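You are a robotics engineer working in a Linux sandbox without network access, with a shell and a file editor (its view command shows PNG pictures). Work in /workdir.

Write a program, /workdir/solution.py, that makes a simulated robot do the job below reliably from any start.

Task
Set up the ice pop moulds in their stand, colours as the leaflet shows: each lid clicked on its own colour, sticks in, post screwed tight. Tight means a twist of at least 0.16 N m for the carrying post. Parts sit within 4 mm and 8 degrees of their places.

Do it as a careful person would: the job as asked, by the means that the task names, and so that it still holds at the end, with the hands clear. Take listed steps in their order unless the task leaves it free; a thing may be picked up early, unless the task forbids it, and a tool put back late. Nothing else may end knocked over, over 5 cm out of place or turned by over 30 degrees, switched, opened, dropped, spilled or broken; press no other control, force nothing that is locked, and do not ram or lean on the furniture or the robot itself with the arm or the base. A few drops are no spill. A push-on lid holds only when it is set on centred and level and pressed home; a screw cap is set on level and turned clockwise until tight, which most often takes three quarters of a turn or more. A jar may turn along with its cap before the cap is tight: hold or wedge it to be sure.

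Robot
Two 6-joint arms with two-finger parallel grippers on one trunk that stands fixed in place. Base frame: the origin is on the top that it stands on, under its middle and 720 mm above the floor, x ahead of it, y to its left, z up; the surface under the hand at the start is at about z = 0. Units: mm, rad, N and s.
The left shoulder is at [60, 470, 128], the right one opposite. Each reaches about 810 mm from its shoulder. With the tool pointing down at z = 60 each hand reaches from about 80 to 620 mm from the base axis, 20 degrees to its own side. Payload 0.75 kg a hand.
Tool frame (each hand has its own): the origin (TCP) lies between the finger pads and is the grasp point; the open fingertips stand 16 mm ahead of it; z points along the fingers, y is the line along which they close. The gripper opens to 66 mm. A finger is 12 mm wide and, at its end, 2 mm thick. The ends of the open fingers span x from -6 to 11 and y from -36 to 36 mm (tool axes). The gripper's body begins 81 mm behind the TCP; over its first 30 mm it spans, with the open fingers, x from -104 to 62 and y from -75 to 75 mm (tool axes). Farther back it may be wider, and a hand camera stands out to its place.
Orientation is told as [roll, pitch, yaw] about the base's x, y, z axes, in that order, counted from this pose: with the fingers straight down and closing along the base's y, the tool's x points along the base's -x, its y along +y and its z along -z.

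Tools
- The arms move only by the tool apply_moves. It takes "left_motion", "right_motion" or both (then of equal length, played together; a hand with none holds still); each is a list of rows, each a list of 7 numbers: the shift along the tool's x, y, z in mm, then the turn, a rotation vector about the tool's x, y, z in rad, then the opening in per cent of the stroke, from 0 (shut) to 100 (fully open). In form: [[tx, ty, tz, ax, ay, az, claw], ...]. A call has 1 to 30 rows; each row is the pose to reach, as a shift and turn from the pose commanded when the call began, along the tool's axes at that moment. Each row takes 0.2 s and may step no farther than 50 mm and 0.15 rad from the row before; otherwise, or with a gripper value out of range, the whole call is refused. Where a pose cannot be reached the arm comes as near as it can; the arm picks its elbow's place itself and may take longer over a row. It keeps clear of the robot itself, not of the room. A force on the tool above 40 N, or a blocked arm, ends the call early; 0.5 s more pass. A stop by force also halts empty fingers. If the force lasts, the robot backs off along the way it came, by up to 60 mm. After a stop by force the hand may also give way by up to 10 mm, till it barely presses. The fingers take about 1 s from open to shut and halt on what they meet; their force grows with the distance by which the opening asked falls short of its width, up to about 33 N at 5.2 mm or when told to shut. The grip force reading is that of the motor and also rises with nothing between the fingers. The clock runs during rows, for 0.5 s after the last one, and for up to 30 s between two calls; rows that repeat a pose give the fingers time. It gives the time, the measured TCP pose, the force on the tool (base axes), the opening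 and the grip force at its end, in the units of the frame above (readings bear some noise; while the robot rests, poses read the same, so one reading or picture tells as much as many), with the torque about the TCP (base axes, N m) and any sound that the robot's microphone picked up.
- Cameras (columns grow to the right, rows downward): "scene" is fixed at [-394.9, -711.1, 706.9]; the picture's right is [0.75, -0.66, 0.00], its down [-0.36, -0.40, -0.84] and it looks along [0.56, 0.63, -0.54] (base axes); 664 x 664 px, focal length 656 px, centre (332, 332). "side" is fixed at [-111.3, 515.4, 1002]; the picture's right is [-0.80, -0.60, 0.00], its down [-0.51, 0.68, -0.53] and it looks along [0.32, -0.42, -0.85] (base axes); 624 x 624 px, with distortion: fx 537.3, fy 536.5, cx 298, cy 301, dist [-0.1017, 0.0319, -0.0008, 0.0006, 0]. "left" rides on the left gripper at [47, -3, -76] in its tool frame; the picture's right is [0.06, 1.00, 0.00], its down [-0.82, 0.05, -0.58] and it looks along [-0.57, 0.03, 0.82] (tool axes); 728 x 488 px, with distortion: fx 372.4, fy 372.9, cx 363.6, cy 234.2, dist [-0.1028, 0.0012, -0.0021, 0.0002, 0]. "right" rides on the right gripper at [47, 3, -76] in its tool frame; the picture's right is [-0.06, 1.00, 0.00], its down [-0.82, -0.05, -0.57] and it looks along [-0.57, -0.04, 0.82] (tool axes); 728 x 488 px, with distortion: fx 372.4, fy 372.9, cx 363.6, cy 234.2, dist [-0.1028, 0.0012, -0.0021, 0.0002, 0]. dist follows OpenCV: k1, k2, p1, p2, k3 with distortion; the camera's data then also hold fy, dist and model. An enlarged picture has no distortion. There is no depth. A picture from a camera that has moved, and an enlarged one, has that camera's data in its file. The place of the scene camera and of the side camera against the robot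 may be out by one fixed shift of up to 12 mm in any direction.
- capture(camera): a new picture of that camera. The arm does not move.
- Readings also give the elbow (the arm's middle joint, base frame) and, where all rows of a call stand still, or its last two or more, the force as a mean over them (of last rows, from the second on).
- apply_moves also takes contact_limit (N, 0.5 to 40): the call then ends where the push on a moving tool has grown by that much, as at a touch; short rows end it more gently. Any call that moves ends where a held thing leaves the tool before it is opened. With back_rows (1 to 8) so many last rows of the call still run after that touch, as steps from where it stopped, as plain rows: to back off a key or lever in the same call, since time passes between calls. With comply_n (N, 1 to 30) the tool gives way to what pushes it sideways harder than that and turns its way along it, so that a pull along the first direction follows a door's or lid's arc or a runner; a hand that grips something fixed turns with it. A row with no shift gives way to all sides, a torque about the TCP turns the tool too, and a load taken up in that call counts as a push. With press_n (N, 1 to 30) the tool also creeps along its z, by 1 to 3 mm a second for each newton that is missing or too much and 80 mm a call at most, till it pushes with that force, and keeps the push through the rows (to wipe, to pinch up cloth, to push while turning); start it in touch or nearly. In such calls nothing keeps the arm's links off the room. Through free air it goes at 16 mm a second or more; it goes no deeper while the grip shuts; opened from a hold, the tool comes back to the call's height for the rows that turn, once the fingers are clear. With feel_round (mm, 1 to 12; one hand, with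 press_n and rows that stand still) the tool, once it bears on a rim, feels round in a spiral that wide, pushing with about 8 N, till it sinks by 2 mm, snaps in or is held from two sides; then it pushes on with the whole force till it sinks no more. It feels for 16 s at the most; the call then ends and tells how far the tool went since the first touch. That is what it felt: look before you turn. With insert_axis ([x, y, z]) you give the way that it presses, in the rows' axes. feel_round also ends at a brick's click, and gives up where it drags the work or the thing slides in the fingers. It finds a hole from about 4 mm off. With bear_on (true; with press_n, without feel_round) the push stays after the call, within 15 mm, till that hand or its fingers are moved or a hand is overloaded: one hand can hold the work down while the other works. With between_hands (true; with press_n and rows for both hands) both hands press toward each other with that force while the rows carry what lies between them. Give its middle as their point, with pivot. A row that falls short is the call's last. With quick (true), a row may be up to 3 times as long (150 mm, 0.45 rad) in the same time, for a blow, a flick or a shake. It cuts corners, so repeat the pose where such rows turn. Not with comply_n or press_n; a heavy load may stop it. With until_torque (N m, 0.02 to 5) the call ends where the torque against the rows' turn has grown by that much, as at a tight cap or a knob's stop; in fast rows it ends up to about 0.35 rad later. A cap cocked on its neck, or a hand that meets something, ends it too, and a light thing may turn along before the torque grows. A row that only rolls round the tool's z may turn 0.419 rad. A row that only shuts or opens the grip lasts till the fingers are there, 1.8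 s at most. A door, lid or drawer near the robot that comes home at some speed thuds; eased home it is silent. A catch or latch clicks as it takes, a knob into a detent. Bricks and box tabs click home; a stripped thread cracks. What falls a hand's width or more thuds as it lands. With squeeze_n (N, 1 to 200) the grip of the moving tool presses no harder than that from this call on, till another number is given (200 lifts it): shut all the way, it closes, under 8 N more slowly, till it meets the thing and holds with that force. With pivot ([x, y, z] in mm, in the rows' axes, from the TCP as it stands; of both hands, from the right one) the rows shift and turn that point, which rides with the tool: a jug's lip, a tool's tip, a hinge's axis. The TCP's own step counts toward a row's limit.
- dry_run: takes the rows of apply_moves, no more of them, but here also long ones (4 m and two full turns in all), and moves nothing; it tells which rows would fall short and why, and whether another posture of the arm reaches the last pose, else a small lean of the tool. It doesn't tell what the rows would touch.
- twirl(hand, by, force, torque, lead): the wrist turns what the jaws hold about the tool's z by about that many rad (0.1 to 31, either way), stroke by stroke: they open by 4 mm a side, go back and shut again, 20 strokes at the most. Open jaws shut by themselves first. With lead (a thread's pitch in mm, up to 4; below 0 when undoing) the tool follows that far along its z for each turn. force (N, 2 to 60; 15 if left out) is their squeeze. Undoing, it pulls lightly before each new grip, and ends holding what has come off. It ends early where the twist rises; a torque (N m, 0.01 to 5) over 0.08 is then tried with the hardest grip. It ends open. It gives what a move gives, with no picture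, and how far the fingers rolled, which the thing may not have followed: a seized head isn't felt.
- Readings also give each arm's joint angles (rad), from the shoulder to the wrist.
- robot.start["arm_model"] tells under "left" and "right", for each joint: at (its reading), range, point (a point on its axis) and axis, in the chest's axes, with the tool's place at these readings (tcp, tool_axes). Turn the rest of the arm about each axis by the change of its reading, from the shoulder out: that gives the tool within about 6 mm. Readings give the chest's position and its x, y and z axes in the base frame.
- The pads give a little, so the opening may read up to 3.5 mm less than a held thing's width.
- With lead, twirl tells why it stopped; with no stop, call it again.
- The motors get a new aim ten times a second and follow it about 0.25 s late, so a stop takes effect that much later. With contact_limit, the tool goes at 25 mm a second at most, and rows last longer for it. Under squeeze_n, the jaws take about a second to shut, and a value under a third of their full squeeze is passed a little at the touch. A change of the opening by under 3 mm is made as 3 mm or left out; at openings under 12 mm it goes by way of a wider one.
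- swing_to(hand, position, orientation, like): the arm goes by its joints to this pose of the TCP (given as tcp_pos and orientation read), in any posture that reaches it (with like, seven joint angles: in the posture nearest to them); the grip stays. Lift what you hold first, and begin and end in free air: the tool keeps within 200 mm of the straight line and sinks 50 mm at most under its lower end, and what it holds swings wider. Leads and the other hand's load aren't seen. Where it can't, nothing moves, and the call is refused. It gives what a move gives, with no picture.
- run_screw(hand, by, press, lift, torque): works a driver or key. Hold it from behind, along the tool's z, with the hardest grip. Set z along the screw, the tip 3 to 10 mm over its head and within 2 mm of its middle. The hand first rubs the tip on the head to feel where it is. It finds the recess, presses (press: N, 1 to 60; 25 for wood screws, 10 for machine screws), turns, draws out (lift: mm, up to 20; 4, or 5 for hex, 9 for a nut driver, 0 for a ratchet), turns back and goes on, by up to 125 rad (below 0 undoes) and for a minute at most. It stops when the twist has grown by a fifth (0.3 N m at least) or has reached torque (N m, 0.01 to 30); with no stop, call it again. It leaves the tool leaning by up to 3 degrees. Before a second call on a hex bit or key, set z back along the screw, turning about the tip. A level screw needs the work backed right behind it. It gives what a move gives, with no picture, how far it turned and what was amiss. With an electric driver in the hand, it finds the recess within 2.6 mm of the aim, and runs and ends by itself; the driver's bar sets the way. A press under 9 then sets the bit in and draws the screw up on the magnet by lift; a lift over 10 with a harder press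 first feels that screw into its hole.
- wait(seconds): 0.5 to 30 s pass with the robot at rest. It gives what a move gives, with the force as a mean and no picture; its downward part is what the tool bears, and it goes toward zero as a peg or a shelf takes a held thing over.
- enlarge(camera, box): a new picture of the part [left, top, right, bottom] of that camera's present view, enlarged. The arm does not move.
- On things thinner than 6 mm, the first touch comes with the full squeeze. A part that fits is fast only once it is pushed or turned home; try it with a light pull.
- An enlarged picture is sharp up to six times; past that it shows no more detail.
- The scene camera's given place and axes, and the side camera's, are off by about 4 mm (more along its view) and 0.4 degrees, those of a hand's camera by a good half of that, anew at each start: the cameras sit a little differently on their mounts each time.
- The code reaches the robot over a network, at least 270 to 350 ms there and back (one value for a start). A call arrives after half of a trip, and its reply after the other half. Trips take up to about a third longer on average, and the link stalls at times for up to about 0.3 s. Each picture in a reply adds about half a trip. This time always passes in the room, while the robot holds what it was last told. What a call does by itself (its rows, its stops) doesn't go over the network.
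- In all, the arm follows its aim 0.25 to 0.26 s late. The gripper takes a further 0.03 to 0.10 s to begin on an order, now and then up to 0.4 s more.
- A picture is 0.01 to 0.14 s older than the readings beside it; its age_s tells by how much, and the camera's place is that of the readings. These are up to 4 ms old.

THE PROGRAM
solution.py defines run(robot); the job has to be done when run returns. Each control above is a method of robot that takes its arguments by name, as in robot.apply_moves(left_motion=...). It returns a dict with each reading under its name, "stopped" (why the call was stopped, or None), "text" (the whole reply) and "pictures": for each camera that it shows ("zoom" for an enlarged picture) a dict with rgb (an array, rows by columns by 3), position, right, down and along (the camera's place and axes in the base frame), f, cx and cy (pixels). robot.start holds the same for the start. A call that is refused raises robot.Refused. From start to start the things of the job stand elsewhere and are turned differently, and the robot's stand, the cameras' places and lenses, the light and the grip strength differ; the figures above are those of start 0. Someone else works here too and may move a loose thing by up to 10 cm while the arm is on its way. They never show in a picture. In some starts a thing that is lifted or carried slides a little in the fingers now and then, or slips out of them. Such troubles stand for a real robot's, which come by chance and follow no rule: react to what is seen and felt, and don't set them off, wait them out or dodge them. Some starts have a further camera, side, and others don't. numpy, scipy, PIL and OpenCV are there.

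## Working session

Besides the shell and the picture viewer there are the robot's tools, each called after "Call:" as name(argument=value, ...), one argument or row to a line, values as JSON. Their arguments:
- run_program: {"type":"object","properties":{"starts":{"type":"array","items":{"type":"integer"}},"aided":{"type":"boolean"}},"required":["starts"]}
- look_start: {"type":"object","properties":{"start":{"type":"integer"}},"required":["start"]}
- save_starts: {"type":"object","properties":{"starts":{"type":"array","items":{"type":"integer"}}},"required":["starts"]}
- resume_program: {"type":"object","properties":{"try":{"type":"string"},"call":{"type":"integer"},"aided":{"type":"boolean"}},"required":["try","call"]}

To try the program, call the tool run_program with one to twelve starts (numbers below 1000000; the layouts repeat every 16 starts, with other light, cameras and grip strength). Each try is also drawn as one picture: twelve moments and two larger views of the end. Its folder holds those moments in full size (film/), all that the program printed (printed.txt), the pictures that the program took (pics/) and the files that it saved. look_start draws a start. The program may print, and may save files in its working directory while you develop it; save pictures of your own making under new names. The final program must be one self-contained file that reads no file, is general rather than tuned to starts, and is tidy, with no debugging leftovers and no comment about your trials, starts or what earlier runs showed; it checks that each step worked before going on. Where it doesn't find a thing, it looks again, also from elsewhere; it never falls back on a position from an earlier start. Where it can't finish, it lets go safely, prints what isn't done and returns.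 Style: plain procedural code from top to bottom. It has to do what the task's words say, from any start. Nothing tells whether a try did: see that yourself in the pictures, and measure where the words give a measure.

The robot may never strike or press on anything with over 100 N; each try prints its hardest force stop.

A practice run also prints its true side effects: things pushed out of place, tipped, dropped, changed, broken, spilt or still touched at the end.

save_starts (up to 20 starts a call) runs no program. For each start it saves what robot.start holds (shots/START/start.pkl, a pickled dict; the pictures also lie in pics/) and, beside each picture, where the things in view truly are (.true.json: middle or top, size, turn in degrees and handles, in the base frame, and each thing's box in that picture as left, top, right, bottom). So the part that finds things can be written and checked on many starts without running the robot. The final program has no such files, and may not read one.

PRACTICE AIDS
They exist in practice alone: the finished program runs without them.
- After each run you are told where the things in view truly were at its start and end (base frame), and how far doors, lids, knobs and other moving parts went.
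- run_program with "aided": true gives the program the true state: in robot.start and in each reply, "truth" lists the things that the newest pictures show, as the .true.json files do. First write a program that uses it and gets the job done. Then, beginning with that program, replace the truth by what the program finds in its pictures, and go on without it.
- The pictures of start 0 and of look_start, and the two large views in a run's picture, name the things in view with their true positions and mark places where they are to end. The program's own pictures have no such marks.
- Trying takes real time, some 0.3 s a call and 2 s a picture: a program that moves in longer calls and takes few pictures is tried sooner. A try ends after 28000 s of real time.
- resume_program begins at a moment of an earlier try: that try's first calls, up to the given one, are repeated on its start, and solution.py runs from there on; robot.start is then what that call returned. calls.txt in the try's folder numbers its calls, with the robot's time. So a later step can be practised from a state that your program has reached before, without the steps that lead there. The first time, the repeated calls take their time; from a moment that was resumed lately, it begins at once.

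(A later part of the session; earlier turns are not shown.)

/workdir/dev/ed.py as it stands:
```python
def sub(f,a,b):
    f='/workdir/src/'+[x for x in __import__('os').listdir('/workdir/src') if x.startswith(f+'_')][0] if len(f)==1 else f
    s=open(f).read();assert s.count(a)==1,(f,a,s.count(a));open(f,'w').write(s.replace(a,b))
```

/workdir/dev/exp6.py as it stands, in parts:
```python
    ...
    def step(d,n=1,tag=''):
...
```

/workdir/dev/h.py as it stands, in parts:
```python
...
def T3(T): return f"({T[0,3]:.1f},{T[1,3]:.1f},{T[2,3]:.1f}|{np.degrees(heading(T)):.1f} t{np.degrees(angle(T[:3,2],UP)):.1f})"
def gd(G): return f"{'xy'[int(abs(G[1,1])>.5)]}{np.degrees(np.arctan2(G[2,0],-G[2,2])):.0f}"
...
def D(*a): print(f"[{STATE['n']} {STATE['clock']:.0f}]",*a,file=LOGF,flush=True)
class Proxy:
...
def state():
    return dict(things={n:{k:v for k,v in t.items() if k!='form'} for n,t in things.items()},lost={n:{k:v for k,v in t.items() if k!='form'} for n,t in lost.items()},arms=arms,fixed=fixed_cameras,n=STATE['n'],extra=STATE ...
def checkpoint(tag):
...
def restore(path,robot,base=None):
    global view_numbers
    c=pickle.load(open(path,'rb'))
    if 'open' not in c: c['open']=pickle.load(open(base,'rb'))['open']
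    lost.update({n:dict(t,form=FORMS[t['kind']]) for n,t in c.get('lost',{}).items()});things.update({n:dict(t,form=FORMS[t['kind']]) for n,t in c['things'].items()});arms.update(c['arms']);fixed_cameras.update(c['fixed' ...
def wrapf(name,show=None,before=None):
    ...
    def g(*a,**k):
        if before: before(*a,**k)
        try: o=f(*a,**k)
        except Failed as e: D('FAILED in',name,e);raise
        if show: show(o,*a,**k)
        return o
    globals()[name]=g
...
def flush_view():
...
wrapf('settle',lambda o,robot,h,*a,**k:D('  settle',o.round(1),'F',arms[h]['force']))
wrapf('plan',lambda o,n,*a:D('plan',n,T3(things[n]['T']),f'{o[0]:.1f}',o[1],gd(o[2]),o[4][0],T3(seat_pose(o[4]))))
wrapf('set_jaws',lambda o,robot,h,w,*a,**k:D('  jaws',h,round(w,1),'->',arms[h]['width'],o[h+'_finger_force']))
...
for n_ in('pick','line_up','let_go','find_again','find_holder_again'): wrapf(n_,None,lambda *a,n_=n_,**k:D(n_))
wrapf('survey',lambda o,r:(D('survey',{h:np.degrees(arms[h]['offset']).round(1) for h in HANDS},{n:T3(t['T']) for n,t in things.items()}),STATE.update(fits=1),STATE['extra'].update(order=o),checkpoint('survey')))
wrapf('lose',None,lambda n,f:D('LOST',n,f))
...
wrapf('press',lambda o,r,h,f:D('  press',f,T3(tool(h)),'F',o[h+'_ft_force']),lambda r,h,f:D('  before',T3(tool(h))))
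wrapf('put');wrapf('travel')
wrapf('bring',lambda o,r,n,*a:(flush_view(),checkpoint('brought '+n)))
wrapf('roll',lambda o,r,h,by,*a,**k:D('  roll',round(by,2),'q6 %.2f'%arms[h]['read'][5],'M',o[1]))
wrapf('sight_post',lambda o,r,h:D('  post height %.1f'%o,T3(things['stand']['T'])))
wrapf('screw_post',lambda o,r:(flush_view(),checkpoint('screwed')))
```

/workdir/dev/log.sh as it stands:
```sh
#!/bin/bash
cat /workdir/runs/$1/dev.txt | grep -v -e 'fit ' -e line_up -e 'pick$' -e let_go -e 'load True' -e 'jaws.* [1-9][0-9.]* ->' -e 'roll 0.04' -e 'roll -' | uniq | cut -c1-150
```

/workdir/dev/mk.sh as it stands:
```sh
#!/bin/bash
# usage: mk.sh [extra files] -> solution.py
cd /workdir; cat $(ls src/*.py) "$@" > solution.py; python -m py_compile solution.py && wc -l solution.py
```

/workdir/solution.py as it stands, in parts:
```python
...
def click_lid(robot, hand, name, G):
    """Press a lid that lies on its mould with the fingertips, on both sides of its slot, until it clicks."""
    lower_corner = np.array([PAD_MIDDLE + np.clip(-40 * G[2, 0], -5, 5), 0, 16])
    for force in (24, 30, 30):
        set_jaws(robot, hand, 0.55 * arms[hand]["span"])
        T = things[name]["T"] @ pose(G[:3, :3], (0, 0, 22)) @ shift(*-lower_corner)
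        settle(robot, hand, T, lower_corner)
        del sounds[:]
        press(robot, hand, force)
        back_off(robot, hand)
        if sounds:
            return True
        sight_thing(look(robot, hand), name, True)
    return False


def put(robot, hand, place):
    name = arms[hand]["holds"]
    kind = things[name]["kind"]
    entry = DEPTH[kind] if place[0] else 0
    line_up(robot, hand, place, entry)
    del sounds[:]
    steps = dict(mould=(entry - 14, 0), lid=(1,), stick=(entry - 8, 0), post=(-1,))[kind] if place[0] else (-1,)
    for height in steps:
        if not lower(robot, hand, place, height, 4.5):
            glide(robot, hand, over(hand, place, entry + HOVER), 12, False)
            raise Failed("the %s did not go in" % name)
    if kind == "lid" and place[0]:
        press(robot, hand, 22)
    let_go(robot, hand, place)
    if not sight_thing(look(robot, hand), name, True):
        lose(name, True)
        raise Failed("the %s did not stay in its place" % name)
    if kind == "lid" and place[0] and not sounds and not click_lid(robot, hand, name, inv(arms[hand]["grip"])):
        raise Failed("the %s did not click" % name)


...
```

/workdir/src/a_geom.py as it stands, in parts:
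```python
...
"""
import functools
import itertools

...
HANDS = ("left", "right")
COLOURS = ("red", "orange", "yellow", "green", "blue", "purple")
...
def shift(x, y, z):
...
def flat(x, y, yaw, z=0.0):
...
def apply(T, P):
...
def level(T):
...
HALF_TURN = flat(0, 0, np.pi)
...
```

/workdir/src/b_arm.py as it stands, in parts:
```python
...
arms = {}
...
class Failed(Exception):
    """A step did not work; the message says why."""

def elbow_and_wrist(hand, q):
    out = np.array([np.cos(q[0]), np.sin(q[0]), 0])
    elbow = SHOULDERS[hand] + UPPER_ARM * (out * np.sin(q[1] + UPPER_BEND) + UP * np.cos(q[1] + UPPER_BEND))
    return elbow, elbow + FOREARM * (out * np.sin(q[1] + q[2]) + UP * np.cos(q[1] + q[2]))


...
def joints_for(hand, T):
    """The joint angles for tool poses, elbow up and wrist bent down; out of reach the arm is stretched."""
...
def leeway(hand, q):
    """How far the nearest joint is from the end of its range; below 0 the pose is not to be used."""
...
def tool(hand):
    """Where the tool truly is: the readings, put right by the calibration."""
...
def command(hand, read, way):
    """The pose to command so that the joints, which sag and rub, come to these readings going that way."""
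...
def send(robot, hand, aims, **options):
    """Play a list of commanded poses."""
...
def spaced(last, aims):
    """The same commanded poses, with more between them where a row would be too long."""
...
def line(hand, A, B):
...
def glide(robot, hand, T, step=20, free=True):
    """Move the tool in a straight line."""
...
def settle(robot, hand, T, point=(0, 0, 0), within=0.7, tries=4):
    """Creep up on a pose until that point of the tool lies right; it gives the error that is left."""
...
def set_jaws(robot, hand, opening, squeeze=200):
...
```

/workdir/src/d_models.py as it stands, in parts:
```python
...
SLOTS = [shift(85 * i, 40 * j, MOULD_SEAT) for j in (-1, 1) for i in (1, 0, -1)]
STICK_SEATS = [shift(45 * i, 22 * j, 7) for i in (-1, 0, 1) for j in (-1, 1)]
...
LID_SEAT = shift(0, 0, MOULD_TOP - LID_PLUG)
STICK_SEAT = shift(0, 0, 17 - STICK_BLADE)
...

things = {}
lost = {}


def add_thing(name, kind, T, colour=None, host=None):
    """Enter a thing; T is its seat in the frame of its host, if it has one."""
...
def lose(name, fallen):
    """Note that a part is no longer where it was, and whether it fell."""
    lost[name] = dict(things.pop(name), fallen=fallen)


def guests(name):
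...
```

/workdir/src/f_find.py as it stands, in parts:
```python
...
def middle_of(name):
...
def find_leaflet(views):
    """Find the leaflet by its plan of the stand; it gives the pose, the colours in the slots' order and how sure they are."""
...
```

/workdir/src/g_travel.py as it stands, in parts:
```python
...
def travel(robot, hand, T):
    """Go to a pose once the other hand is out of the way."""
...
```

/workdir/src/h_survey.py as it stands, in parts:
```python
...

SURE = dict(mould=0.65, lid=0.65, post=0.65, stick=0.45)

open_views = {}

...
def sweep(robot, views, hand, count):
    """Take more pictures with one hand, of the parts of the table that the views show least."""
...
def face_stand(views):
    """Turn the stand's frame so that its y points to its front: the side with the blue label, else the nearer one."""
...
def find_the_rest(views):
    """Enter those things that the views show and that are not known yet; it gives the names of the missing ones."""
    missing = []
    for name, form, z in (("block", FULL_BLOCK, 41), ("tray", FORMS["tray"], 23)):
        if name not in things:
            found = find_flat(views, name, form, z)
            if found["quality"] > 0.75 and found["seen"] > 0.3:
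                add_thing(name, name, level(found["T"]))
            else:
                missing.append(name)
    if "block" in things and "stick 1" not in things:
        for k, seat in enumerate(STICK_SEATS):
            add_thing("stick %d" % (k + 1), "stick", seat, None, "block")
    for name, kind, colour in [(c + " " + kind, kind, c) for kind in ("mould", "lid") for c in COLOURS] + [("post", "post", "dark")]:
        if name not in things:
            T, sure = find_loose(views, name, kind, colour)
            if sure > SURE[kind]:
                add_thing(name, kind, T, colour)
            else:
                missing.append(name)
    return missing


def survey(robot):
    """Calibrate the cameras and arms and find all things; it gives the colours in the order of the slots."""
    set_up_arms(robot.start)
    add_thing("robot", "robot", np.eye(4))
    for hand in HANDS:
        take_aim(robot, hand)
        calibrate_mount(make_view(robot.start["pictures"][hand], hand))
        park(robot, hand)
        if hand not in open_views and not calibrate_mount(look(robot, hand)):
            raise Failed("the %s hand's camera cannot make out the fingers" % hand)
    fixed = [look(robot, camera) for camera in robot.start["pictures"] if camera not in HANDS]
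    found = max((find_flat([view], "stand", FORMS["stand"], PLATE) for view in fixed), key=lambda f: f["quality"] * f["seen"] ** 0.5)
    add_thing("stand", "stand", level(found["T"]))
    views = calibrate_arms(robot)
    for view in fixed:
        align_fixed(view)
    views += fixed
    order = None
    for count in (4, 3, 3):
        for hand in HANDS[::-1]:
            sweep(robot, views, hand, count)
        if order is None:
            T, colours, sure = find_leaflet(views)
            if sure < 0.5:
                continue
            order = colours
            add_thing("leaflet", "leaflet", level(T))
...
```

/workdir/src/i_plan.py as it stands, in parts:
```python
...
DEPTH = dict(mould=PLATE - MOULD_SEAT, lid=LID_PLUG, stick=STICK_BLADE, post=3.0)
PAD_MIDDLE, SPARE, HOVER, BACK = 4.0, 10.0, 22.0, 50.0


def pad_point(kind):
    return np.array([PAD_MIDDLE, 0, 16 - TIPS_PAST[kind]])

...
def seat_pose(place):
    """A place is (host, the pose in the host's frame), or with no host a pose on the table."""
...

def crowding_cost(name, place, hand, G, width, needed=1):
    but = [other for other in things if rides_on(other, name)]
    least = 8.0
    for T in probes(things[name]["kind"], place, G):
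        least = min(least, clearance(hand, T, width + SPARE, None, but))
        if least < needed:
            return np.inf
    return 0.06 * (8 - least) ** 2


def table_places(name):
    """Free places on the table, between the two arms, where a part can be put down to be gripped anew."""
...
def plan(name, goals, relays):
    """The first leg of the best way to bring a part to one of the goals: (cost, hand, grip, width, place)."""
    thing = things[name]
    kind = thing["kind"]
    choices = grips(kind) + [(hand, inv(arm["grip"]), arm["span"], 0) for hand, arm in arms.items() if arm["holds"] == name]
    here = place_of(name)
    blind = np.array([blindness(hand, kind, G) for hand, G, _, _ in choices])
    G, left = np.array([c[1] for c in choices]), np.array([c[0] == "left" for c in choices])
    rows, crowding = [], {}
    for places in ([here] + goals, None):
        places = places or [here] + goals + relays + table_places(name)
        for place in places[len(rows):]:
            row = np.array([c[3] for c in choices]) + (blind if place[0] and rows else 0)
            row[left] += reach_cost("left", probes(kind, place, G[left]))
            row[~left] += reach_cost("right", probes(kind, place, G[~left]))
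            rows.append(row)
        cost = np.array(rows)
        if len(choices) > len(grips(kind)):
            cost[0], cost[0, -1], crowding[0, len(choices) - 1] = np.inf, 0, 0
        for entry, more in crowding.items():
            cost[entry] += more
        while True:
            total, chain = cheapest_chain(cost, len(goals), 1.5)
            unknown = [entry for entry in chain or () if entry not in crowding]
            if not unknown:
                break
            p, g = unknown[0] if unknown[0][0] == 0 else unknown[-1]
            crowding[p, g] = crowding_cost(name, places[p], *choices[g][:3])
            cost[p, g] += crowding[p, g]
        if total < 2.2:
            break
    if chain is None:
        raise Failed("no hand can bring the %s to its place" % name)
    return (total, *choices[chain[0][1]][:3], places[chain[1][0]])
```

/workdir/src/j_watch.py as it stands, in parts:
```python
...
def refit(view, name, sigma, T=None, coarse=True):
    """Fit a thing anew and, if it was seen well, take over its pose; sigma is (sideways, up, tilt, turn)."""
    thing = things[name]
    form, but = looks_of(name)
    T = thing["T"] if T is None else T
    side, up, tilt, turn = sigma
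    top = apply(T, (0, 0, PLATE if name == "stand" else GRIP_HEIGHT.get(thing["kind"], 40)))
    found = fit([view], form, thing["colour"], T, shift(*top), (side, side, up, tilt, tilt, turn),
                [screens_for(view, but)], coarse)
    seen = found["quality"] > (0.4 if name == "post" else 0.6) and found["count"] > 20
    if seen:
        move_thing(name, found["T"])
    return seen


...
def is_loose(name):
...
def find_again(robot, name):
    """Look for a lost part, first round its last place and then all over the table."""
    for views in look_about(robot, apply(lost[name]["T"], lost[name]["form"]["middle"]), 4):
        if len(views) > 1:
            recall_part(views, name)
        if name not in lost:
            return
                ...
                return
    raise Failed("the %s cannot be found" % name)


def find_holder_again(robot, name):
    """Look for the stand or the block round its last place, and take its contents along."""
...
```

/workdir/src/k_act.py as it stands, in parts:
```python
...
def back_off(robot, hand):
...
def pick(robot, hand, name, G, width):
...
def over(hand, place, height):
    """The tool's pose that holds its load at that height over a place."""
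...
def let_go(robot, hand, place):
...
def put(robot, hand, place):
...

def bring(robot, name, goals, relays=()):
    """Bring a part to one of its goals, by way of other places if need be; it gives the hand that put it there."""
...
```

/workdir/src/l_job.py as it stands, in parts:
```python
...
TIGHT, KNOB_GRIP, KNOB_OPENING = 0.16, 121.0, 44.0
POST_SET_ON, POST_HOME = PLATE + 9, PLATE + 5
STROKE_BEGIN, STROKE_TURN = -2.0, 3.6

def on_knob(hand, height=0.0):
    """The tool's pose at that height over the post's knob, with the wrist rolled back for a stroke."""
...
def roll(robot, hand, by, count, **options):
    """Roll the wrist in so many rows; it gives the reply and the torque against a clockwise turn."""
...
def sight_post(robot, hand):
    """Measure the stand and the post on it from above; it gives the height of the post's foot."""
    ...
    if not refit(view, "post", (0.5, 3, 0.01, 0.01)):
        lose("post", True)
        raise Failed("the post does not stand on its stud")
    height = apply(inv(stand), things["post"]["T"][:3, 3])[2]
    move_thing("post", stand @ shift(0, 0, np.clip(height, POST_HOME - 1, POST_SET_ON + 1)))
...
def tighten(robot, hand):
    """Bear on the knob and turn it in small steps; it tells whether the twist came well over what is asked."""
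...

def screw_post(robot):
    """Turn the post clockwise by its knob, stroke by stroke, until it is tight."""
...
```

```bash
cd /workdir; cp -r src /tmp/src_backup_0340; cat > /tmp/e.py <<'EOF'
exec(open('/workdir/dev/ed.py').read())
sub('a','import functools\n','import collections\nimport functools\n')
# planner: setbacks, None when there is no way
sub('i','''PAD_MIDDLE, SPARE, HOVER, BACK = 4.0, 10.0, 22.0, 50.0
''','''PAD_MIDDLE, SPARE, HOVER, BACK = 4.0, 10.0, 22.0, 50.0
ONE_GO = 2.2

setbacks = collections.defaultdict(list)
''')
sub('i','''def crowding_cost(''','''def setback_cost(name, tools):
    """The cost of those tool poses at which something has gone wrong with this part before."""
    return sum(0.7 * (norm((tools - T) * (100, 100, 100, 1), axis=(1, 2)) < 20) for T in setbacks[name])


def crowding_cost(''')
sub('i','''    """The first leg of the best way to bring a part to one of the goals: (cost, hand, grip, width, place)."""''',
'''    """The first leg of the best way to bring a part to one of the goals: (cost, hand, grip, width, place), or None."""''')
sub('i','''+ (blind if place[0] and rows else 0)
''','''+ (blind if place[0] and rows else 0)
            row += setback_cost(name, seat_pose(place) @ G)
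''')
sub('i','''        if total < 2.2:
            break
    if chain is None:
        raise Failed("no hand can bring the %s to its place" % name)
    return (total, *choices[chain[0][1]][:3], places[chain[1][0]])''','''        if total < ONE_GO:
            break
    return chain and (total, *choices[chain[0][1]][:3], places[chain[1][0]])''')
sub('d','''    lost[name] = dict(things.pop(name), fallen=fallen)''','''    lost[name] = dict(things.pop(name), fallen=fallen, searches=0)''')
sub('j','''    seen = found["quality"] > (0.4 if name == "post" else 0.6) and found["count"] > 20''',
'''    seen = found["quality"] > (0.4 if name == "post" else 0.5 if thing["colour"] else 0.6) and found["count"] > 20''')
sub('j','''    """Look for a lost part, first round its last place and then all over the table."""
''','''    """Look for a lost part, first round its last place and then all over the table."""
    lost[name]["searches"] += 1
''')
sub('j','''    raise Failed("the %s cannot be found" % name)


def find_holder''','''    lost[name]["fallen"] = True
    raise Failed("the %s cannot be found" % name)


def find_holder''')
s=open('/workdir/src/k_act.py').read()
s=s[:s.index('def bring(')]+'''def put_down(robot, hand):
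    """Leave what a hand holds on the table: at a free place, or failing that right below."""
    arm = arms[hand]
    name = arm["holds"]
    leg = plan(name, table_places(name), [])
    if leg:
        attempt(put, robot, hand, leg[-1])
    if arm["holds"]:
        bottom = shift(0, 0, -3 - apply(things[name]["T"], things[name]["form"]["corners"])[:, 2].min()) @ tool(hand)
        aims = [command(hand, q - arm["offset"], 0) for q in line(hand, tool(hand), bottom)]
        send(robot, hand, spaced(arm["aim"], aims), contact_limit=12)
        let_go(robot, hand, (None, things[name]["T"]))
        lose(name, True)


'''
open('/workdir/src/k_act.py','w').write(s)
sub('b','''def elbow_and_wrist(''','''def attempt(step, robot, *more):
    """Take a step; it tells whether the step worked, and prints why not."""
    try:
        step(robot, *more)
        return True
    except (Failed, robot.Refused) as trouble:
        print(trouble)
        return False


def elbow_and_wrist(''')

s=open('/workdir/src/l_job.py').read()
s=s[:s.index('def screw_post(')]+'''def close_on_knob(robot, hand):
    """Take the knob between the fingers; it tells whether they hold it."""
    glide(robot, hand, on_knob(hand))
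    sight_post(robot, hand)
    settle(robot, hand, on_knob(hand))
    set_jaws(robot, hand, 0)
    return 26 < arms[hand]["width"] < 34


def undo_post(robot, hand, by):
    """Turn a post that has jammed on its thread back by at least that much."""
    for _ in range(int(by / STROKE_TURN) + 1):
        roll(robot, hand, STROKE_BEGIN + STROKE_TURN - arms[hand]["read"][5], 12)
        set_jaws(robot, hand, 0)
        roll(robot, hand, -STROKE_TURN, 26)
        set_jaws(robot, hand, KNOB_OPENING)


def screw_post(robot):
    """Turn the post clockwise by its knob, stroke by stroke, until it is tight."""
    hand = max(HANDS, key=lambda hand: leeway(hand, joints_for(hand, on_knob(hand, 25))))
    arm, post = arms[hand], things["post"]
    arm["claw"] = KNOB_OPENING
    travel(robot, hand, on_knob(hand, 35))
    sight_post(robot, hand)
    for _ in range(11):
        tight = False
        if close_on_knob(robot, hand):
            begin = arm["read"][5]
            stopped = roll(robot, hand, STROKE_TURN, 30, press_n=6, until_torque=0.11)[0]["stopped"]
            tight = stopped and tighten(robot, hand)
            post["turned"] = post.get("turned", 0) + arm["read"][5] - begin
        set_jaws(robot, hand, KNOB_OPENING)
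        if tight and post["turned"] > LEAST_TURN:
            break
        if tight:
            undo_post(robot, hand, post.pop("turned") + 1)
        roll(robot, hand, STROKE_BEGIN - arm["read"][5], 12)
    back_off(robot, hand)
    height = sight_post(robot, hand)
    if not tight or height > (POST_SET_ON + POST_HOME) / 2 + 1:
        if height > POST_SET_ON - 1.5:
            done.discard("post")
        raise Failed("the post did not screw home")


# ---------------------------------------------------------------- the job

MOST_TRIES = 12

done = set()
tries = collections.Counter()


def both_ways(host, T):
    return [(host, T), (host, T @ HALF_TURN)]


def is_free(place, name):
    """Whether no other part takes up a place."""
    return all(other == name or norm(things[other]["seat"][:3, 3] - place[1][:3, 3]) > 10 for other in guests(place[0]))


def post_tasks(order):
    """A task is (part, goals, places where it may be left on the way)."""
    goals = [("stand", flat(0, 0, yaw, POST_SET_ON)) for yaw in np.radians(np.arange(0, 360, 15))]
    return [] if "post" in done else [("post", goals, [])]


def mould_tasks(order):
    tasks = []
    for k in (2, 5, 1, 4, 0, 3):
        name = order[k] + " mould"
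        free = [[place for place in both_ways("stand", slot) if is_free(place, name)] for slot in SLOTS]
        if name not in done and free[k]:
            tasks.append((name, free[k], sum(free[:k] + free[k + 1:], [])))
    return tasks


def lid_tasks(order):
    return [(c + " lid", both_ways(c + " mould", LID_SEAT), []) for c in order
            if c + " mould" in done and c + " lid" not in done]


def stick_tasks(order):
    """The lid farthest from the block is filled first, if need be by way of a nearer one."""
    lids = sorted((c + " lid" for c in order if c + " lid" in done), key=lambda lid: -norm(middle_of(lid) - middle_of("block")))
    empty = [both_ways(lid, STICK_SEAT) for lid in lids if not guests(lid)]
    open_lids = [lid for lid in lids if not done.intersection(guests(lid))]
    if not empty:
        return []
    return [(name, empty[0], sum(empty[1:], [])) for name in STICKS if name not in done]


def next_leg(tasks):
    """The first leg of the first task that can be done in one go, else of the cheapest: (leg, task)."""
    best = None
    for task in tasks:
        leg = plan(*task)
        if leg and (best is None or leg[0] < best[0][0]):
            best = leg, task
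            if leg[0] < ONE_GO:
                break
    return best


def carry(robot, name, hand, G, width, place):
    """Pick a part, unless it is held already, and put it in a place; the tool's pose at a failure is kept."""
    if arms[hand]["holds"] != name:
        setbacks[name].append(things[name]["T"] @ G)
        pick(robot, hand, name, G, width)
        setbacks[name].pop()
    setbacks[name].append(over(hand, place, 0))
    put(robot, hand, place)
    setbacks[name].pop()


def work_off(robot, open_tasks, order):
    """Do the tasks of one step, a leg at a time, until none is left that can be done."""
    last = None
    while True:
        for name in list(lost):
            if name in lost and lost[name]["searches"] < 2:
                attempt(find_again, robot, name)
        tasks = [task for task in open_tasks(order) if task[0] in things and tries[task[0]] < MOST_TRIES]
        busy = [hand for hand in HANDS if arms[hand]["holds"]]
        if busy:
            tasks = [task for task in tasks if task[0] == arms[busy[0]]["holds"]]
        found = next_leg(sorted(tasks, key=lambda task: task[0] != last))
        if found:
            (_, hand, G, width, place), (last, goals, _) = found
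            tries[last] += 1
            if attempt(carry, robot, last, hand, G, width, place) and any(place is goal for goal in goals):
                done.add(last)
        elif busy:
            if not attempt(put_down, robot, busy[0]) and arms[busy[0]]["holds"]:
                return
        elif any(is_loose(task[0]) for task in tasks):
            for name in [task[0] for task in tasks if is_loose(task[0])]:
                print("no hand can take the %s as it lies" % name)
                tries[name] += MOST_TRIES // 3
                lose(name, True)
        elif not any(part["searches"] < 2 for part in lost.values()):
            return


def what_is_left(tight):
    left = [] if tight else ["the post is not screwed tight"]
    for colour in COLOURS:
        if colour + " mould" not in done:
            left.append("the %s mould is not in its slot" % colour)
        if colour + " lid" not in done:
            left.append("the %s lid is not clicked on" % colour)
        if not guests(colour + " lid"):
            left.append("the %s lid has no stick" % colour)
    return left


def run(robot):
    order, tight = [], False
    if attempt(survey, robot, order):
        for _ in range(4):
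            work_off(robot, post_tasks, order)
            tight = "post" in done and attempt(screw_post, robot)
            if tight:
                break
        for open_tasks in (mould_tasks, lid_tasks, stick_tasks):
            work_off(robot, open_tasks, order)
    for hand in HANDS:
        attempt(park, robot, hand)
    left = what_is_left(tight)
    print("not done: " + "; ".join(left) if left else "done")
'''
open('/workdir/src/l_job.py','w').write(s)
sub('l','STROKE_BEGIN, STROKE_TURN = -2.0, 3.6','STROKE_BEGIN, STROKE_TURN, LEAST_TURN = -2.0, 3.6, 10.0')
sub('l','''    open_lids = [lid for lid in lids if not done.intersection(guests(lid))]
''','')
sub('l','''        lose("post", True)
''','''        lose("post", True)
        done.discard("post")
''')
sub('d','''things = {}
lost = {}
''','''STICKS = ["stick %d" % (k + 1) for k in range(6)]

things = {}
lost = {}
done = set()
''')
sub('l','''done = set()
tries''','''tries''')
sub('l','''        done.discard("post")
        raise Failed("the post does not stand''','''        raise Failed("the post does not stand''')
sub('d','''fallen=fallen, searches=0)
''','''fallen=fallen, searches=0)
    done.discard(name)
''')
sub('h','''    if "block" in things and "stick 1" not in things:
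        for k, seat in enumerate(STICK_SEATS):
            add_thing("stick %d" % (k + 1), "stick", seat, None, "block")''','''    if "block" in things and not guests("block"):
        for name, seat in zip(STICKS, STICK_SEATS):
            add_thing(name, "stick", seat, None, "block")''')
sub('h','''def survey(robot):
    """Calibrate the cameras and arms and find all things; it gives the colours in the order of the slots."""''','''def survey(robot, order):
    """Calibrate the cameras and arms, find all things, and fill in the colours in the order of the slots."""''')
s=open('/workdir/src/h_survey.py').read()
s=s[:s.index('    order = None\n')]+'''    for count in (4, 3, 3, 3):
        for hand in HANDS[::-1]:
            sweep(robot, views, hand, count)
        if not order:
            T, colours, sure = find_leaflet(views)
            if sure < 0.5:
                continue
            order += colours
            add_thing("leaflet", "leaflet", level(T))
            face_stand(views)
        missing = find_the_rest(views)
        if not missing:
            return
    if not order:
        raise Failed("the leaflet cannot be read")
    for name, kind, colour in LOOSE_PARTS:
        if name in missing:
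            add_thing(name, kind, things["stand"]["T"], colour)
            lose(name, True)


'''
open('/workdir/src/h_survey.py','w').write(s)
sub('h','''    for name, kind, colour in [(c + " " + kind, kind, c) for kind in ("mould", "lid") for c in COLOURS] + [("post", "post", "dark")]:''','''    for name, kind, colour in LOOSE_PARTS:''')
sub('h','''stick=0.45)
''','''stick=0.45)
LOOSE_PARTS = [(c + " " + kind, kind, c) for kind in ("mould", "lid") for c in COLOURS] + [("post", "post", "dark")]
''')
EOF
python /tmp/e.py; grep -n "def stick_tasks" -A12 src/l_job.py
```

```text
129:def stick_tasks(order):
130-    """The lid farthest from the block is filled first, if need be by way of a nearer one."""
131-    lids = sorted((c + " lid" for c in order if c + " lid" in done), key=lambda lid: -norm(middle_of(lid) - middle_of("block")))
132-    empty = [both_ways(lid, STICK_SEAT) for lid in lids if not guests(lid)]
133-    if not empty:
134-        return []
135-    return [(name, empty[0], sum(empty[1:], [])) for name in STICKS if name not in done]
136-
137-
138-def next_leg(tasks):
139-    """The first leg of the first task that can be done in one go, else of the cheapest: (leg, task)."""
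140-    best = None
141-    for task in tasks:
```

```bash
cd /workdir; cat > /tmp/e.py <<'EOF'
exec(open('/workdir/dev/ed.py').read())
H='/workdir/dev/h.py'
sub(H,"n=STATE['n'],extra=STATE['extra'])","n=STATE['n'],extra=STATE['extra'],done=done,tries=tries,setbacks=dict(setbacks))")
sub(H,";view_numbers=itertools.count(10000)",";view_numbers=itertools.count(10000);done.update(c.get('done',()));tries.update(c.get('tries',{}));setbacks.update(c.get('setbacks',{}))")
sub(H,"""wrapf('plan',lambda o,n,*a:D('plan',n,T3(things[n]['T']),f'{o[0]:.1f}',o[1],gd(o[2]),o[4][0],T3(seat_pose(o[4]))))""",
"""wrapf('next_leg',lambda o,t:o and D('plan',o[1][0],T3(things[o[1][0]]['T']),f'{o[0][0]:.1f}',o[0][1],gd(o[0][2]),o[0][4][0],T3(seat_pose(o[0][4]))))""")
sub(H,"""wrapf('survey',lambda o,r:(D(""","""wrapf('survey',lambda _,r,o:(D(""")
sub(H,"""wrapf('bring',lambda o,r,n,*a:(flush_view(),checkpoint('brought '+n)))""","""wrapf('next_leg',None,lambda t:t and (flush_view(),checkpoint('')))""")
sub(H,"""lambda o,r:(flush_view(),checkpoint('screwed')))""","""lambda o,r:(flush_view(),STATE['extra'].update(tight=1)))""")
sub(H,"""        except Failed as e: D('FAILED in',name,e);raise""","""        except Failed as e:
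            if not hasattr(e,'told'): e.told=1;D('FAILED in',name,e)
            raise""")
sub(H,"wrapf('put');wrapf('travel')","wrapf('put');wrapf('travel');wrapf('carry');wrapf('put_down',None,lambda *a:D('PUT DOWN'))")
open(H,'a').write('''
RESUME=None
real_run,real_survey,real_screw=run,survey,screw_post
def run(robot):
    global survey,screw_post
    robot=Proxy(robot)
    if RESUME:
        def survey(robot,order):
            restore(RESUME,robot);STATE['fits']=1;order+=STATE['extra']['order']
        def screw_post(robot):
            if not STATE['extra'].get('tight'): real_screw(robot)
    try: real_run(robot)
    except Exception:
        import traceback;D('CRASH',traceback.format_exc());print(traceback.format_exc()[-600:])
    finally: flush_view();D('END',f"real {time.time()-STATE['t0']:.0f}s",{n:T3(t['T']) for n,t in things.items()})
''')
sub('k','''        if sounds:
            return True''','''        if "snap" in sounds:
            return True''')
sub('k','''place[0] and not sounds and not''','''place[0] and "snap" not in sounds and not''')
EOF
python /tmp/e.py; grep -h heard runs/02*/dev.txt | cut -c1-100 | awk '{$1="";$2="";print}' | sort | uniq -c; dev/mk.sh dev/h.py; python -m pyflakes solution.py 2>/dev/null | head
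```

```text
      6   !! apply_moves None {'heard': 'snap'}
2190 solution.py
```

Call:
run_program(
  starts=[17,18,19,20],
)

```text
start 17: the program ran to its end; ended at 2200 s after 912 calls; force stops 1, the hardest at 40 N; side effects: none; picture: runs/025_start17/film.png
truly, at the start (base frame, mm): red mould middle [489.0, 274.0, 44.0], turned -87.0 degrees; pop stick middle [270.0, -247.0, 61.0], turned -82.0 degrees; orange mould middle [395.0, 111.0, 44.0], turned 102.0 degrees; pop stick middle [276.0, -291.0, 61.0], turned -82.0 degrees; yellow mould middle [435.0, 207.0, 44.0], turned 174.0 degrees; pop stick middle [282.0, -336.0, 61.0], turned -82.0 degrees; green mould middle [220.0, 485.0, 44.0], turned -171.0 degrees; pop stick middle [226.0, -253.0, 61.0], turned -82.0 degrees; blue mould middle [397.0, 446.0, 44.0], turned 44.0 degrees; pop stick middle [233.0, -297.0, 61.0], turned -82.0 degrees; purple mould middle [120.0, 284.0, 44.0], turned 154.0 degrees; pop stick middle [239.0, -342.0, 61.0], turned -82.0 degrees; red lid middle [379.0, -263.0, 9.0], turned -74.0 degrees; orange lid middle [151.0, -282.0, 9.0], turned 124.0 degrees; yellow lid middle [345.0, -461.0, 9.0], turned -141.0 degrees; green lid middle [410.0, -83.0, 9.0], turned -121.0 degrees
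truly, at the end (base frame, mm): red mould middle [314.0, 105.0, 52.0], turned -90.0 degrees; pop stick middle [235.0, 104.0, 94.0], turned 90.0 degrees; orange mould middle [315.0, 19.0, 52.0], turned -90.0 degrees; pop stick middle [235.0, 21.0, 94.0], turned 90.0 degrees; yellow mould middle [315.0, -64.0, 52.0], turned 90.0 degrees; pop stick middle [235.0, -64.0, 94.0], turned -90.0 degrees; green mould middle [235.0, 104.0, 52.0], turned 90.0 degrees; pop stick middle [314.0, 105.0, 94.0], turned -91.0 degrees; blue mould middle [235.0, 20.0, 52.0], turned -90.0 degrees; pop stick middle [315.0, 20.0, 94.0], turned 90.0 degrees; purple mould middle [235.0, -64.0, 52.0], turned 90.0 degrees; pop stick middle [315.0, -64.0, 94.0], turned -90.0 degrees; red lid middle [314.0, 105.0, 98.0], turned -91.0 degrees; orange lid middle [315.0, 19.0, 98.0], turned -90.0 degrees; yellow lid middle [315.0, -64.0, 98.0], turned 90.0 degrees; green lid middle [235.0, 104.0, 98.0], turned 89.0 degrees
the red lid did not click
the red lid did not go in
the stick 1 did not go in
the stick 1 is not between the fingers
the stick 1 cannot be made out in the hand
the stick 1 did not go in
the stick 1 cannot be made out in the hand
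the stick 1 did not go in
the stick 1 did not go in
the stick 2 did not go in
the stick 2 did not go in
the stick 2 is not between the fingers
the stick 2 did not go in
the stick 6 did not go in
done

start 18: the program ran to its end; ended at 1794 s after 618 calls; force stops 0; side effects: none; picture: runs/025_start18/film.png
truly, at the start (base frame, mm): red mould middle [395.0, 516.0, 44.0], turned -53.0 degrees; pop stick middle [96.0, -141.0, 61.0], turned -78.0 degrees; orange mould middle [433.0, 239.0, 44.0], turned 59.0 degrees; pop stick middle [105.0, -185.0, 61.0], turned -78.0 degrees; yellow mould middle [409.0, 148.0, 44.0], turned -53.0 degrees; pop stick middle [114.0, -229.0, 61.0], turned -78.0 degrees; green mould middle [431.0, 346.0, 44.0], turned -107.0 degrees; pop stick middle [52.0, -150.0, 61.0], turned -78.0 degrees; blue mould middle [99.0, 238.0, 44.0], turned 123.0 degrees; pop stick middle [62.0, -194.0, 61.0], turned -78.0 degrees; purple mould middle [181.0, 364.0, 44.0], turned -114.0 degrees; pop stick middle [71.0, -238.0, 61.0], turned -78.0 degrees; red lid middle [533.0, -326.0, 9.0], turned 54.0 degrees; orange lid middle [163.0, -352.0, 9.0], turned 111.0 degrees; yellow lid middle [335.0, -317.0, 9.0], turned 87.0 degrees; green lid middle [404.0, 33.0, 9.0], turned 164.0 degrees
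truly, at the end (base frame, mm): red mould middle [316.0, 155.0, 52.0], turned -90.0 degrees; pop stick middle [96.0, -141.0, 61.0], turned -78.0 degrees; orange mould middle [316.0, 70.0, 52.0], turned -90.0 degrees; pop stick middle [105.0, -185.0, 61.0], turned -78.0 degrees; yellow mould middle [316.0, -14.0, 52.0], turned -90.0 degrees; pop stick middle [114.0, -229.0, 61.0], turned -78.0 degrees; green mould middle [236.0, 155.0, 52.0], turned -90.0 degrees; pop stick middle [52.0, -150.0, 61.0], turned -78.0 degrees; blue mould middle [235.0, 71.0, 52.0], turned 90.0 degrees; pop stick middle [62.0, -194.0, 61.0], turned -78.0 degrees; purple mould middle [236.0, -15.0, 52.0], turned -90.0 degrees; pop stick middle [71.0, -238.0, 61.0], turned -78.0 degrees; red lid middle [316.0, 155.0, 98.0], turned 89.0 degrees; orange lid middle [163.0, -352.0, 9.0], turned 111.0 degrees; yellow lid middle [316.0, -14.0, 98.0], turned 90.0 degrees; green lid middle [236.0, 155.0, 98.0], turned 90.0 degrees
e (None)
the right hand did not get there (None)
the right hand did not get there (None)
the right hand did not get there (None)
the right hand did not get there (None)
the right hand did not get there (None)
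the right hand did not get there (None)
the right hand did not get there (None)
the right hand did not get there (None)
the right hand did not get there (None)
the right hand did not get there (None)
the right hand did not get there (None)
the right hand did not get there (None)
the right hand did not get there (None)
the right hand did not get there (None)
the right hand did not get there (None)
the right hand did not get there (None)
the right hand did not get there (None)
the right hand did not get there (None)
the right hand did not get there (None)
the right hand did not get there (None)
the right hand did not get there (None)
the right hand did not get there (None)
the right hand did not get there (None)
the right hand did not get there (None)
the right hand did not get there (None)
the right hand did not get there (None)
the right hand did not get there (None)
the right hand did not get there (None)
the right hand did not get there (None)
the right hand did not get there (None)
the right hand did not get there (None)
the right hand did not get there (None)
the right hand did not get there (None)
the right hand did not get there (None)
the right hand did not get there (None)
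the right hand did not get there (None)
the right hand did not get there (None)
the right hand did not get there (None)
the right hand did not get there (None)
the right hand did not get there (None)
the right hand did not get there (None)
the right hand did not get there (None)
the right hand did not get there (None)
the right hand did not get there (None)
the right hand did not get there (None)
the right hand did not get there (None)
the right hand did not get there (None)
the right hand did not get there (None)
the right hand did not get there (None)
the right hand did not get there (None)
the right hand did not get there (None)
the right hand did not get there (None)
the right hand did not get there (None)
the right hand did not get there (None)
the right hand did not get there (None)
the right hand did not get there (None)
the right hand did not get there (None)
not done: the red lid has no stick; the orange lid is not clicked on; the orange lid has no stick; the yellow lid has no stick; the green lid has no stick; the blue lid has no stick; the purple lid has no stick

start 19: the program ran to its end; ended at 2389 s after 954 calls; force stops 0; side effects: none; picture: runs/025_start19/film.png
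truly, at the start (base frame, mm): red mould middle [314.0, 422.0, 13.0], turned -12.0 degrees; pop stick middle [263.0, -291.0, 61.0], turned -94.0 degrees; orange mould middle [394.0, 71.0, 44.0], turned -42.0 degrees; pop stick middle [260.0, -336.0, 61.0], turned -94.0 degrees; yellow mould middle [473.0, 320.0, 44.0], turned -11.0 degrees; pop stick middle [257.0, -381.0, 61.0], turned -94.0 degrees; green mould middle [402.0, 169.0, 44.0], turned 114.0 degrees; pop stick middle [220.0, -288.0, 61.0], turned -94.0 degrees; blue mould middle [171.0, 382.0, 44.0], turned 68.0 degrees; pop stick middle [216.0, -333.0, 61.0], turned -94.0 degrees; purple mould middle [98.0, 199.0, 44.0], turned -12.0 degrees; pop stick middle [213.0, -378.0, 61.0], turned -94.0 degrees; red lid middle [365.0, -289.0, 9.0], turned 65.0 degrees; orange lid middle [199.0, -470.0, 9.0], turned 63.0 degrees; yellow lid middle [29.0, -134.0, 9.0], turned -62.0 degrees; green lid middle [422.0, -491.0, 9.0], turned 180.0 degrees
truly, at the end (base frame, mm): red mould middle [315.0, 55.0, 52.0], turned -90.0 degrees; pop stick middle [261.0, -292.0, 61.0], turned -93.0 degrees; orange mould middle [315.0, -30.0, 52.0], turned 90.0 degrees; pop stick middle [258.0, -337.0, 61.0], turned -93.0 degrees; yellow mould middle [315.0, -115.0, 52.0], turned 90.0 degrees; pop stick middle [256.0, -382.0, 61.0], turned -93.0 degrees; green mould middle [235.0, 56.0, 52.0], turned 90.0 degrees; pop stick middle [407.0, 234.0, 4.0], turned 155.0 degrees; blue mould middle [234.0, -31.0, 52.0], turned -90.0 degrees; pop stick middle [215.0, -335.0, 61.0], turned -93.0 degrees; purple mould middle [235.0, -116.0, 52.0], turned -90.0 degrees; pop stick middle [212.0, -380.0, 61.0], turned -93.0 degrees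; red lid middle [315.0, 55.0, 98.0], turned 90.0 degrees; orange lid middle [236.0, -515.0, 9.0], turned 64.0 degrees; yellow lid middle [29.0, -134.0, 9.0], turned -62.0 degrees; green lid middle [105.0, -117.0, 9.0], turned -174.0 degrees
t get there (None)
the right hand did not get there (None)
the right hand did not get there (None)
the right hand did not get there (None)
the right hand did not get there (None)
the right hand did not get there (None)
the right hand did not get there (None)
the right hand did not get there (None)
the right hand did not get there (None)
the right hand did not get there (None)
the right hand did not get there (None)
the right hand did not get there (None)
the right hand did not get there (None)
the green lid did not go in
the green lid did not go in
the green lid did not go in
the green lid did not go in
the green lid did not go in
the green lid did not go in
the green lid did not go in
the green lid did not go in
the green lid did not go in
the green lid did not go in
the green lid did not go in
the green lid did not go in
the green lid did not go in
the right hand did not get there (None)
the right hand did not get there (None)
the right hand did not get there (None)
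the right hand did not get there (None)
the right hand did not get there (None)
the right hand did not get there (None)
the right hand did not get there (None)
the purple lid did not go in
the purple lid did not go in
the purple lid did not go in
the purple lid did not go in
the purple lid did not go in
the purple lid did not go in
the purple lid did not go in
the purple lid did not go in
the purple lid did not go in
the purple lid did not go in
the right hand did not get there (None)
the right hand did not get there (None)
the right hand did not get there (None)
the right hand did not get there (None)
the right hand did not get there (None)
the right hand did not get there (None)
the right hand did not get there (None)
the right hand did not get there (None)
the right hand did not get there (None)
the right hand did not get there (None)
the right hand did not get there (None)
the stick 1 did not go in
     ~~~~~~~~~~~~~~~~~~~~~~^^^^^^^^^^^^^^
  File "solution.py", line 949, in vivid_and_pale_patches
    vivid = patches(view, colour)
  File "solution.py", line 940, in patches
    mask = (colour_map(view, colour, ease) > 0.5).astype(np.uint8)
            ~~~~~~~~~~^^^^^^^^^^^^^^^^^^^^
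  File "solution.py", line 491, in recall
    maps[key] = maps.pop(key) if key in maps else make(view, *more)
                                                  ~~~~^^^^^^^^^^^^^
  File "solution.py", line 596, in colour_map
    hue, width, least = HUES[colour]
                        ~~~~^^^^^^^^
KeyError: None

start 20: the program ran to its end; ended at 2138 s after 919 calls; force stops 1, the hardest at 40 N; side effects: none; picture: runs/025_start20/film.png
truly, at the start (base frame, mm): red mould middle [421.0, 30.0, 44.0], turned 107.0 degrees; pop stick middle [228.0, -272.0, 61.0], turned -84.0 degrees; orange mould middle [433.0, 215.0, 44.0], turned -21.0 degrees; pop stick middle [233.0, -316.0, 61.0], turned -84.0 degrees; yellow mould middle [452.0, 337.0, 44.0], turned 144.0 degrees; pop stick middle [238.0, -361.0, 61.0], turned -84.0 degrees; green mould middle [96.0, 324.0, 44.0], turned -127.0 degrees; pop stick middle [185.0, -276.0, 61.0], turned -84.0 degrees; blue mould middle [279.0, 490.0, 44.0], turned 163.0 degrees; pop stick middle [189.0, -321.0, 61.0], turned -84.0 degrees; purple mould middle [147.0, 168.0, 44.0], turned -111.0 degrees; pop stick middle [194.0, -366.0, 61.0], turned -84.0 degrees; red lid middle [93.0, -335.0, 9.0], turned 161.0 degrees; orange lid middle [357.0, -338.0, 9.0], turned -70.0 degrees; yellow lid middle [420.0, -57.0, 9.0], turned 33.0 degrees; green lid middle [44.0, -188.0, 9.0], turned -88.0 degrees
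truly, at the end (base frame, mm): red mould middle [315.0, 105.0, 52.0], turned 90.0 degrees; pop stick middle [234.0, 105.0, 94.0], turned -91.0 degrees; orange mould middle [315.0, 19.0, 52.0], turned 90.0 degrees; pop stick middle [235.0, 20.0, 94.0], turned -92.0 degrees; yellow mould middle [315.0, -64.0, 52.0], turned 90.0 degrees; pop stick middle [235.0, -64.0, 94.0], turned 92.0 degrees; green mould middle [234.0, 105.0, 52.0], turned 90.0 degrees; pop stick middle [315.0, 105.0, 94.0], turned 90.0 degrees; blue mould middle [235.0, 20.0, 52.0], turned -90.0 degrees; pop stick middle [315.0, 19.0, 94.0], turned 90.0 degrees; purple mould middle [235.0, -64.0, 52.0], turned -90.0 degrees; pop stick middle [315.0, -64.0, 94.0], turned -89.0 degrees; red lid middle [315.0, 105.0, 98.0], turned 90.0 degrees; orange lid middle [315.0, 19.0, 98.0], turned 90.0 degrees; yellow lid middle [315.0, -64.0, 98.0], turned 91.0 degrees; green lid middle [234.0, 105.0, 98.0], turned -91.0 degrees
the stick 1 is not between the fingers
the stick 2 is not between the fingers
the stick 3 is not between the fingers
the stick 3 did not go in
the stick 3 did not go in
the stick 3 did not go in
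the stick 3 did not go in
the stick 3 is not between the fingers
the stick 3 did not go in
the stick 5 did not go in
the stick 6 did not go in
the stick 6 did not go in
the stick 6 did not go in
done
```

```bash
cd /workdir; dev/log.sh 025_start18 | grep -v CHECKP | awk '/FAILED/{c++} c<3' | tail -32; grep survey runs/025_start18/dev.txt | head -1 | cut -c1-1200
```

```text
[393 987]   settle [-0.6  0.3 -0. ] F [-2.4  1.8 -4.7]
[397 993]   settle [ 0.5 -0.5  0.3] F [ 0.5 -1.4 -1.7]
[398 994]   lower 1 -> 1.0 True F [ 2.9 -5.2  1.3]
[398 994]   before (242.1,148.0,113.5|90.0 t177.8)
[399 998]   !! apply_moves None {'heard': 'snap'}
[400 999]   press 22 (242.2,147.8,110.6|90.0 t179.3) F [-1.8, 2.8, 28.3]
[403 1003] plan blue lid (371.2,-177.9,-0.8|108.2 t0.5) 1.5 right x24 blue mould (241.4,70.4,88.1|-90.5 t0.2)
[410 1024]   settle [ 0.4 -0.2 -1.1] F [-5.1 -3.9 -2.6]
[411 1027]   jaws right 0 -> 54.9 33.0
[420 1050]   settle [-0.3  1.   0.4] F [ 2.7 16.9  4.3]
[424 1056]   settle [-1.   0.2  1.1] F [ 0.2  1.9 -1.5]
[425 1058]   lower 1 -> -0.5 True F [-0.2 -3.2 -2.4]
[425 1058]   before (229.6,66.7,115.3|0.2 t157.2)
[427 1062]   press 22 (232.5,69.4,110.4|-0.4 t155.2) F [0.1, 13.9, 27.4]
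[433 1073]   settle [0.2 0.  0.9] F [ 2.5 12.3  2.1]
[433 1073]   before (235.9,71.9,127.0|0.6 t157.3)
[434 1077]   !! apply_moves None {'heard': 'snap'}
[435 1078]   press 24 (236.2,70.7,119.9|-0.5 t155.6) F [-1.0, 8.8, 29.5]
[436 1080] plan purple lid (458.1,-227.7,-0.4|156.0 t0.1) 0.5 right y0 purple mould (240.9,-13.5,89.0|90.1 t1.3)
[444 1101]   settle [-0.   1.5 -0.7] F [ 1.9  1.3 -2. ]
[445 1102]   jaws right 0 -> 30.9 33.2
[451 1117]   settle [ 0.1  0.6 -1.2] F [3.7 6.9 1.3]
[455 1123]   settle [ 0.9 -0.5 -0.2] F [ 0.8 -0.6 -1.9]
[456 1125]   lower 1 -> 2.4 True F [ -4.4 -12.3  -5. ]
[456 1125]   before (238.8,-10.8,117.2|-89.5 t178.3)
[457 1129]   !! apply_moves None {'heard': 'snap'}
[458 1130]   press 22 (239.8,-10.1,112.3|-89.4 t177.8) F [1.3, 2.7, 27.8]
[461 1134] plan orange lid (164.2,-352.0,0.2|111.2 t0.2) 2.6 right y-10 None (110.0,30.0,0.0|-30.0 t0.0)
[466 1151] FAILED in pick the right hand did not get there (None)
[466 1151] plan orange lid (165.0,-350.0,1.4|111.2 t2.2) 2.6 right y0 None (110.0,30.0,0.0|-30.0 t0.0)
[472 1169] FAILED in pick the right hand did not get there (None)
[472 1169] plan orange lid (166.8,-353.8,1.3|111.4 t0.8) 2.9 right x5 None (110.0,30.0,0.0|150.0 t0.0)
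[72 214] survey {'left': array([ 0. ,  0.5, -0.1, -0.2, -1.6, -1. ]), 'right': array([-0.5, -0. ,  0. ,  1.1, -0.9,  4.6])} {'robot': '(0.0,0.0,0.0|0.0 t0.0)', 'stand': '(279.8,69.6,0.0|89.7 t0.0)', 'leaflet': '(485.2,153.3,0.0|0.8 t0.0)', 'block': '(88.6,-187.8,0.0|-78.2 t0.0)', 'tray': '(294.5,361.1,0.0|-90.4 t0.0)', 'stick 1': '(57.8,-148.3,7.0|-78.2 t0.0)', 'stick 2': '(100.9,-139.3,7.0|-78.2 t0.0)', 'stick 3': '(67.0,-192.3,7.0|-78.2 t0.0)', 'stick 4': '(110.1,-183.3,7.0|-78.2 t0.0)', 'stick 5': '(76.2,-236.4,7.0|-78.2 t0.0)', 'stick 6': '(119.3,-227.4,7.0|-78.2 t0.0)', 'red mould': '(400.2,516.4,-0.5|126.5 t0.2)', 'orange mould': '(438.5,239.2,-0.7|58.2 t0.4)', 'yellow mould': '(414.3,145.1,-0.7|125.9 t0.3)', 'green mould': '(435.3,344.2,-0.9|73.0 t0.2)', 'blue mould': '(104.7,238.4,-1.0|122.6 t0.4)', 'purple mould': '(185.1,364.5,-0.4|66.0 t0.3)', 'red lid': '(534.5,-327.4,-0.4|54.1 t0.3)', 'orange lid': '(164.2,-352.0,0.2|111.2 t0.2)', 'yellow lid': '(340.3,-320.5,-0.4|86.6 t0.2)', 'green lid': '(405.9,33.5,-1.3|163.1 t0.4)', 'blue lid': '(372.9,-173.1,-0.3|108.1 t0.1)', 'purple lid': '(458.1,-227.7,-0.4|156.0 t0.1)', 'post': '(252.3,-115.9,8.0|-8.1 t86.3)'}
```

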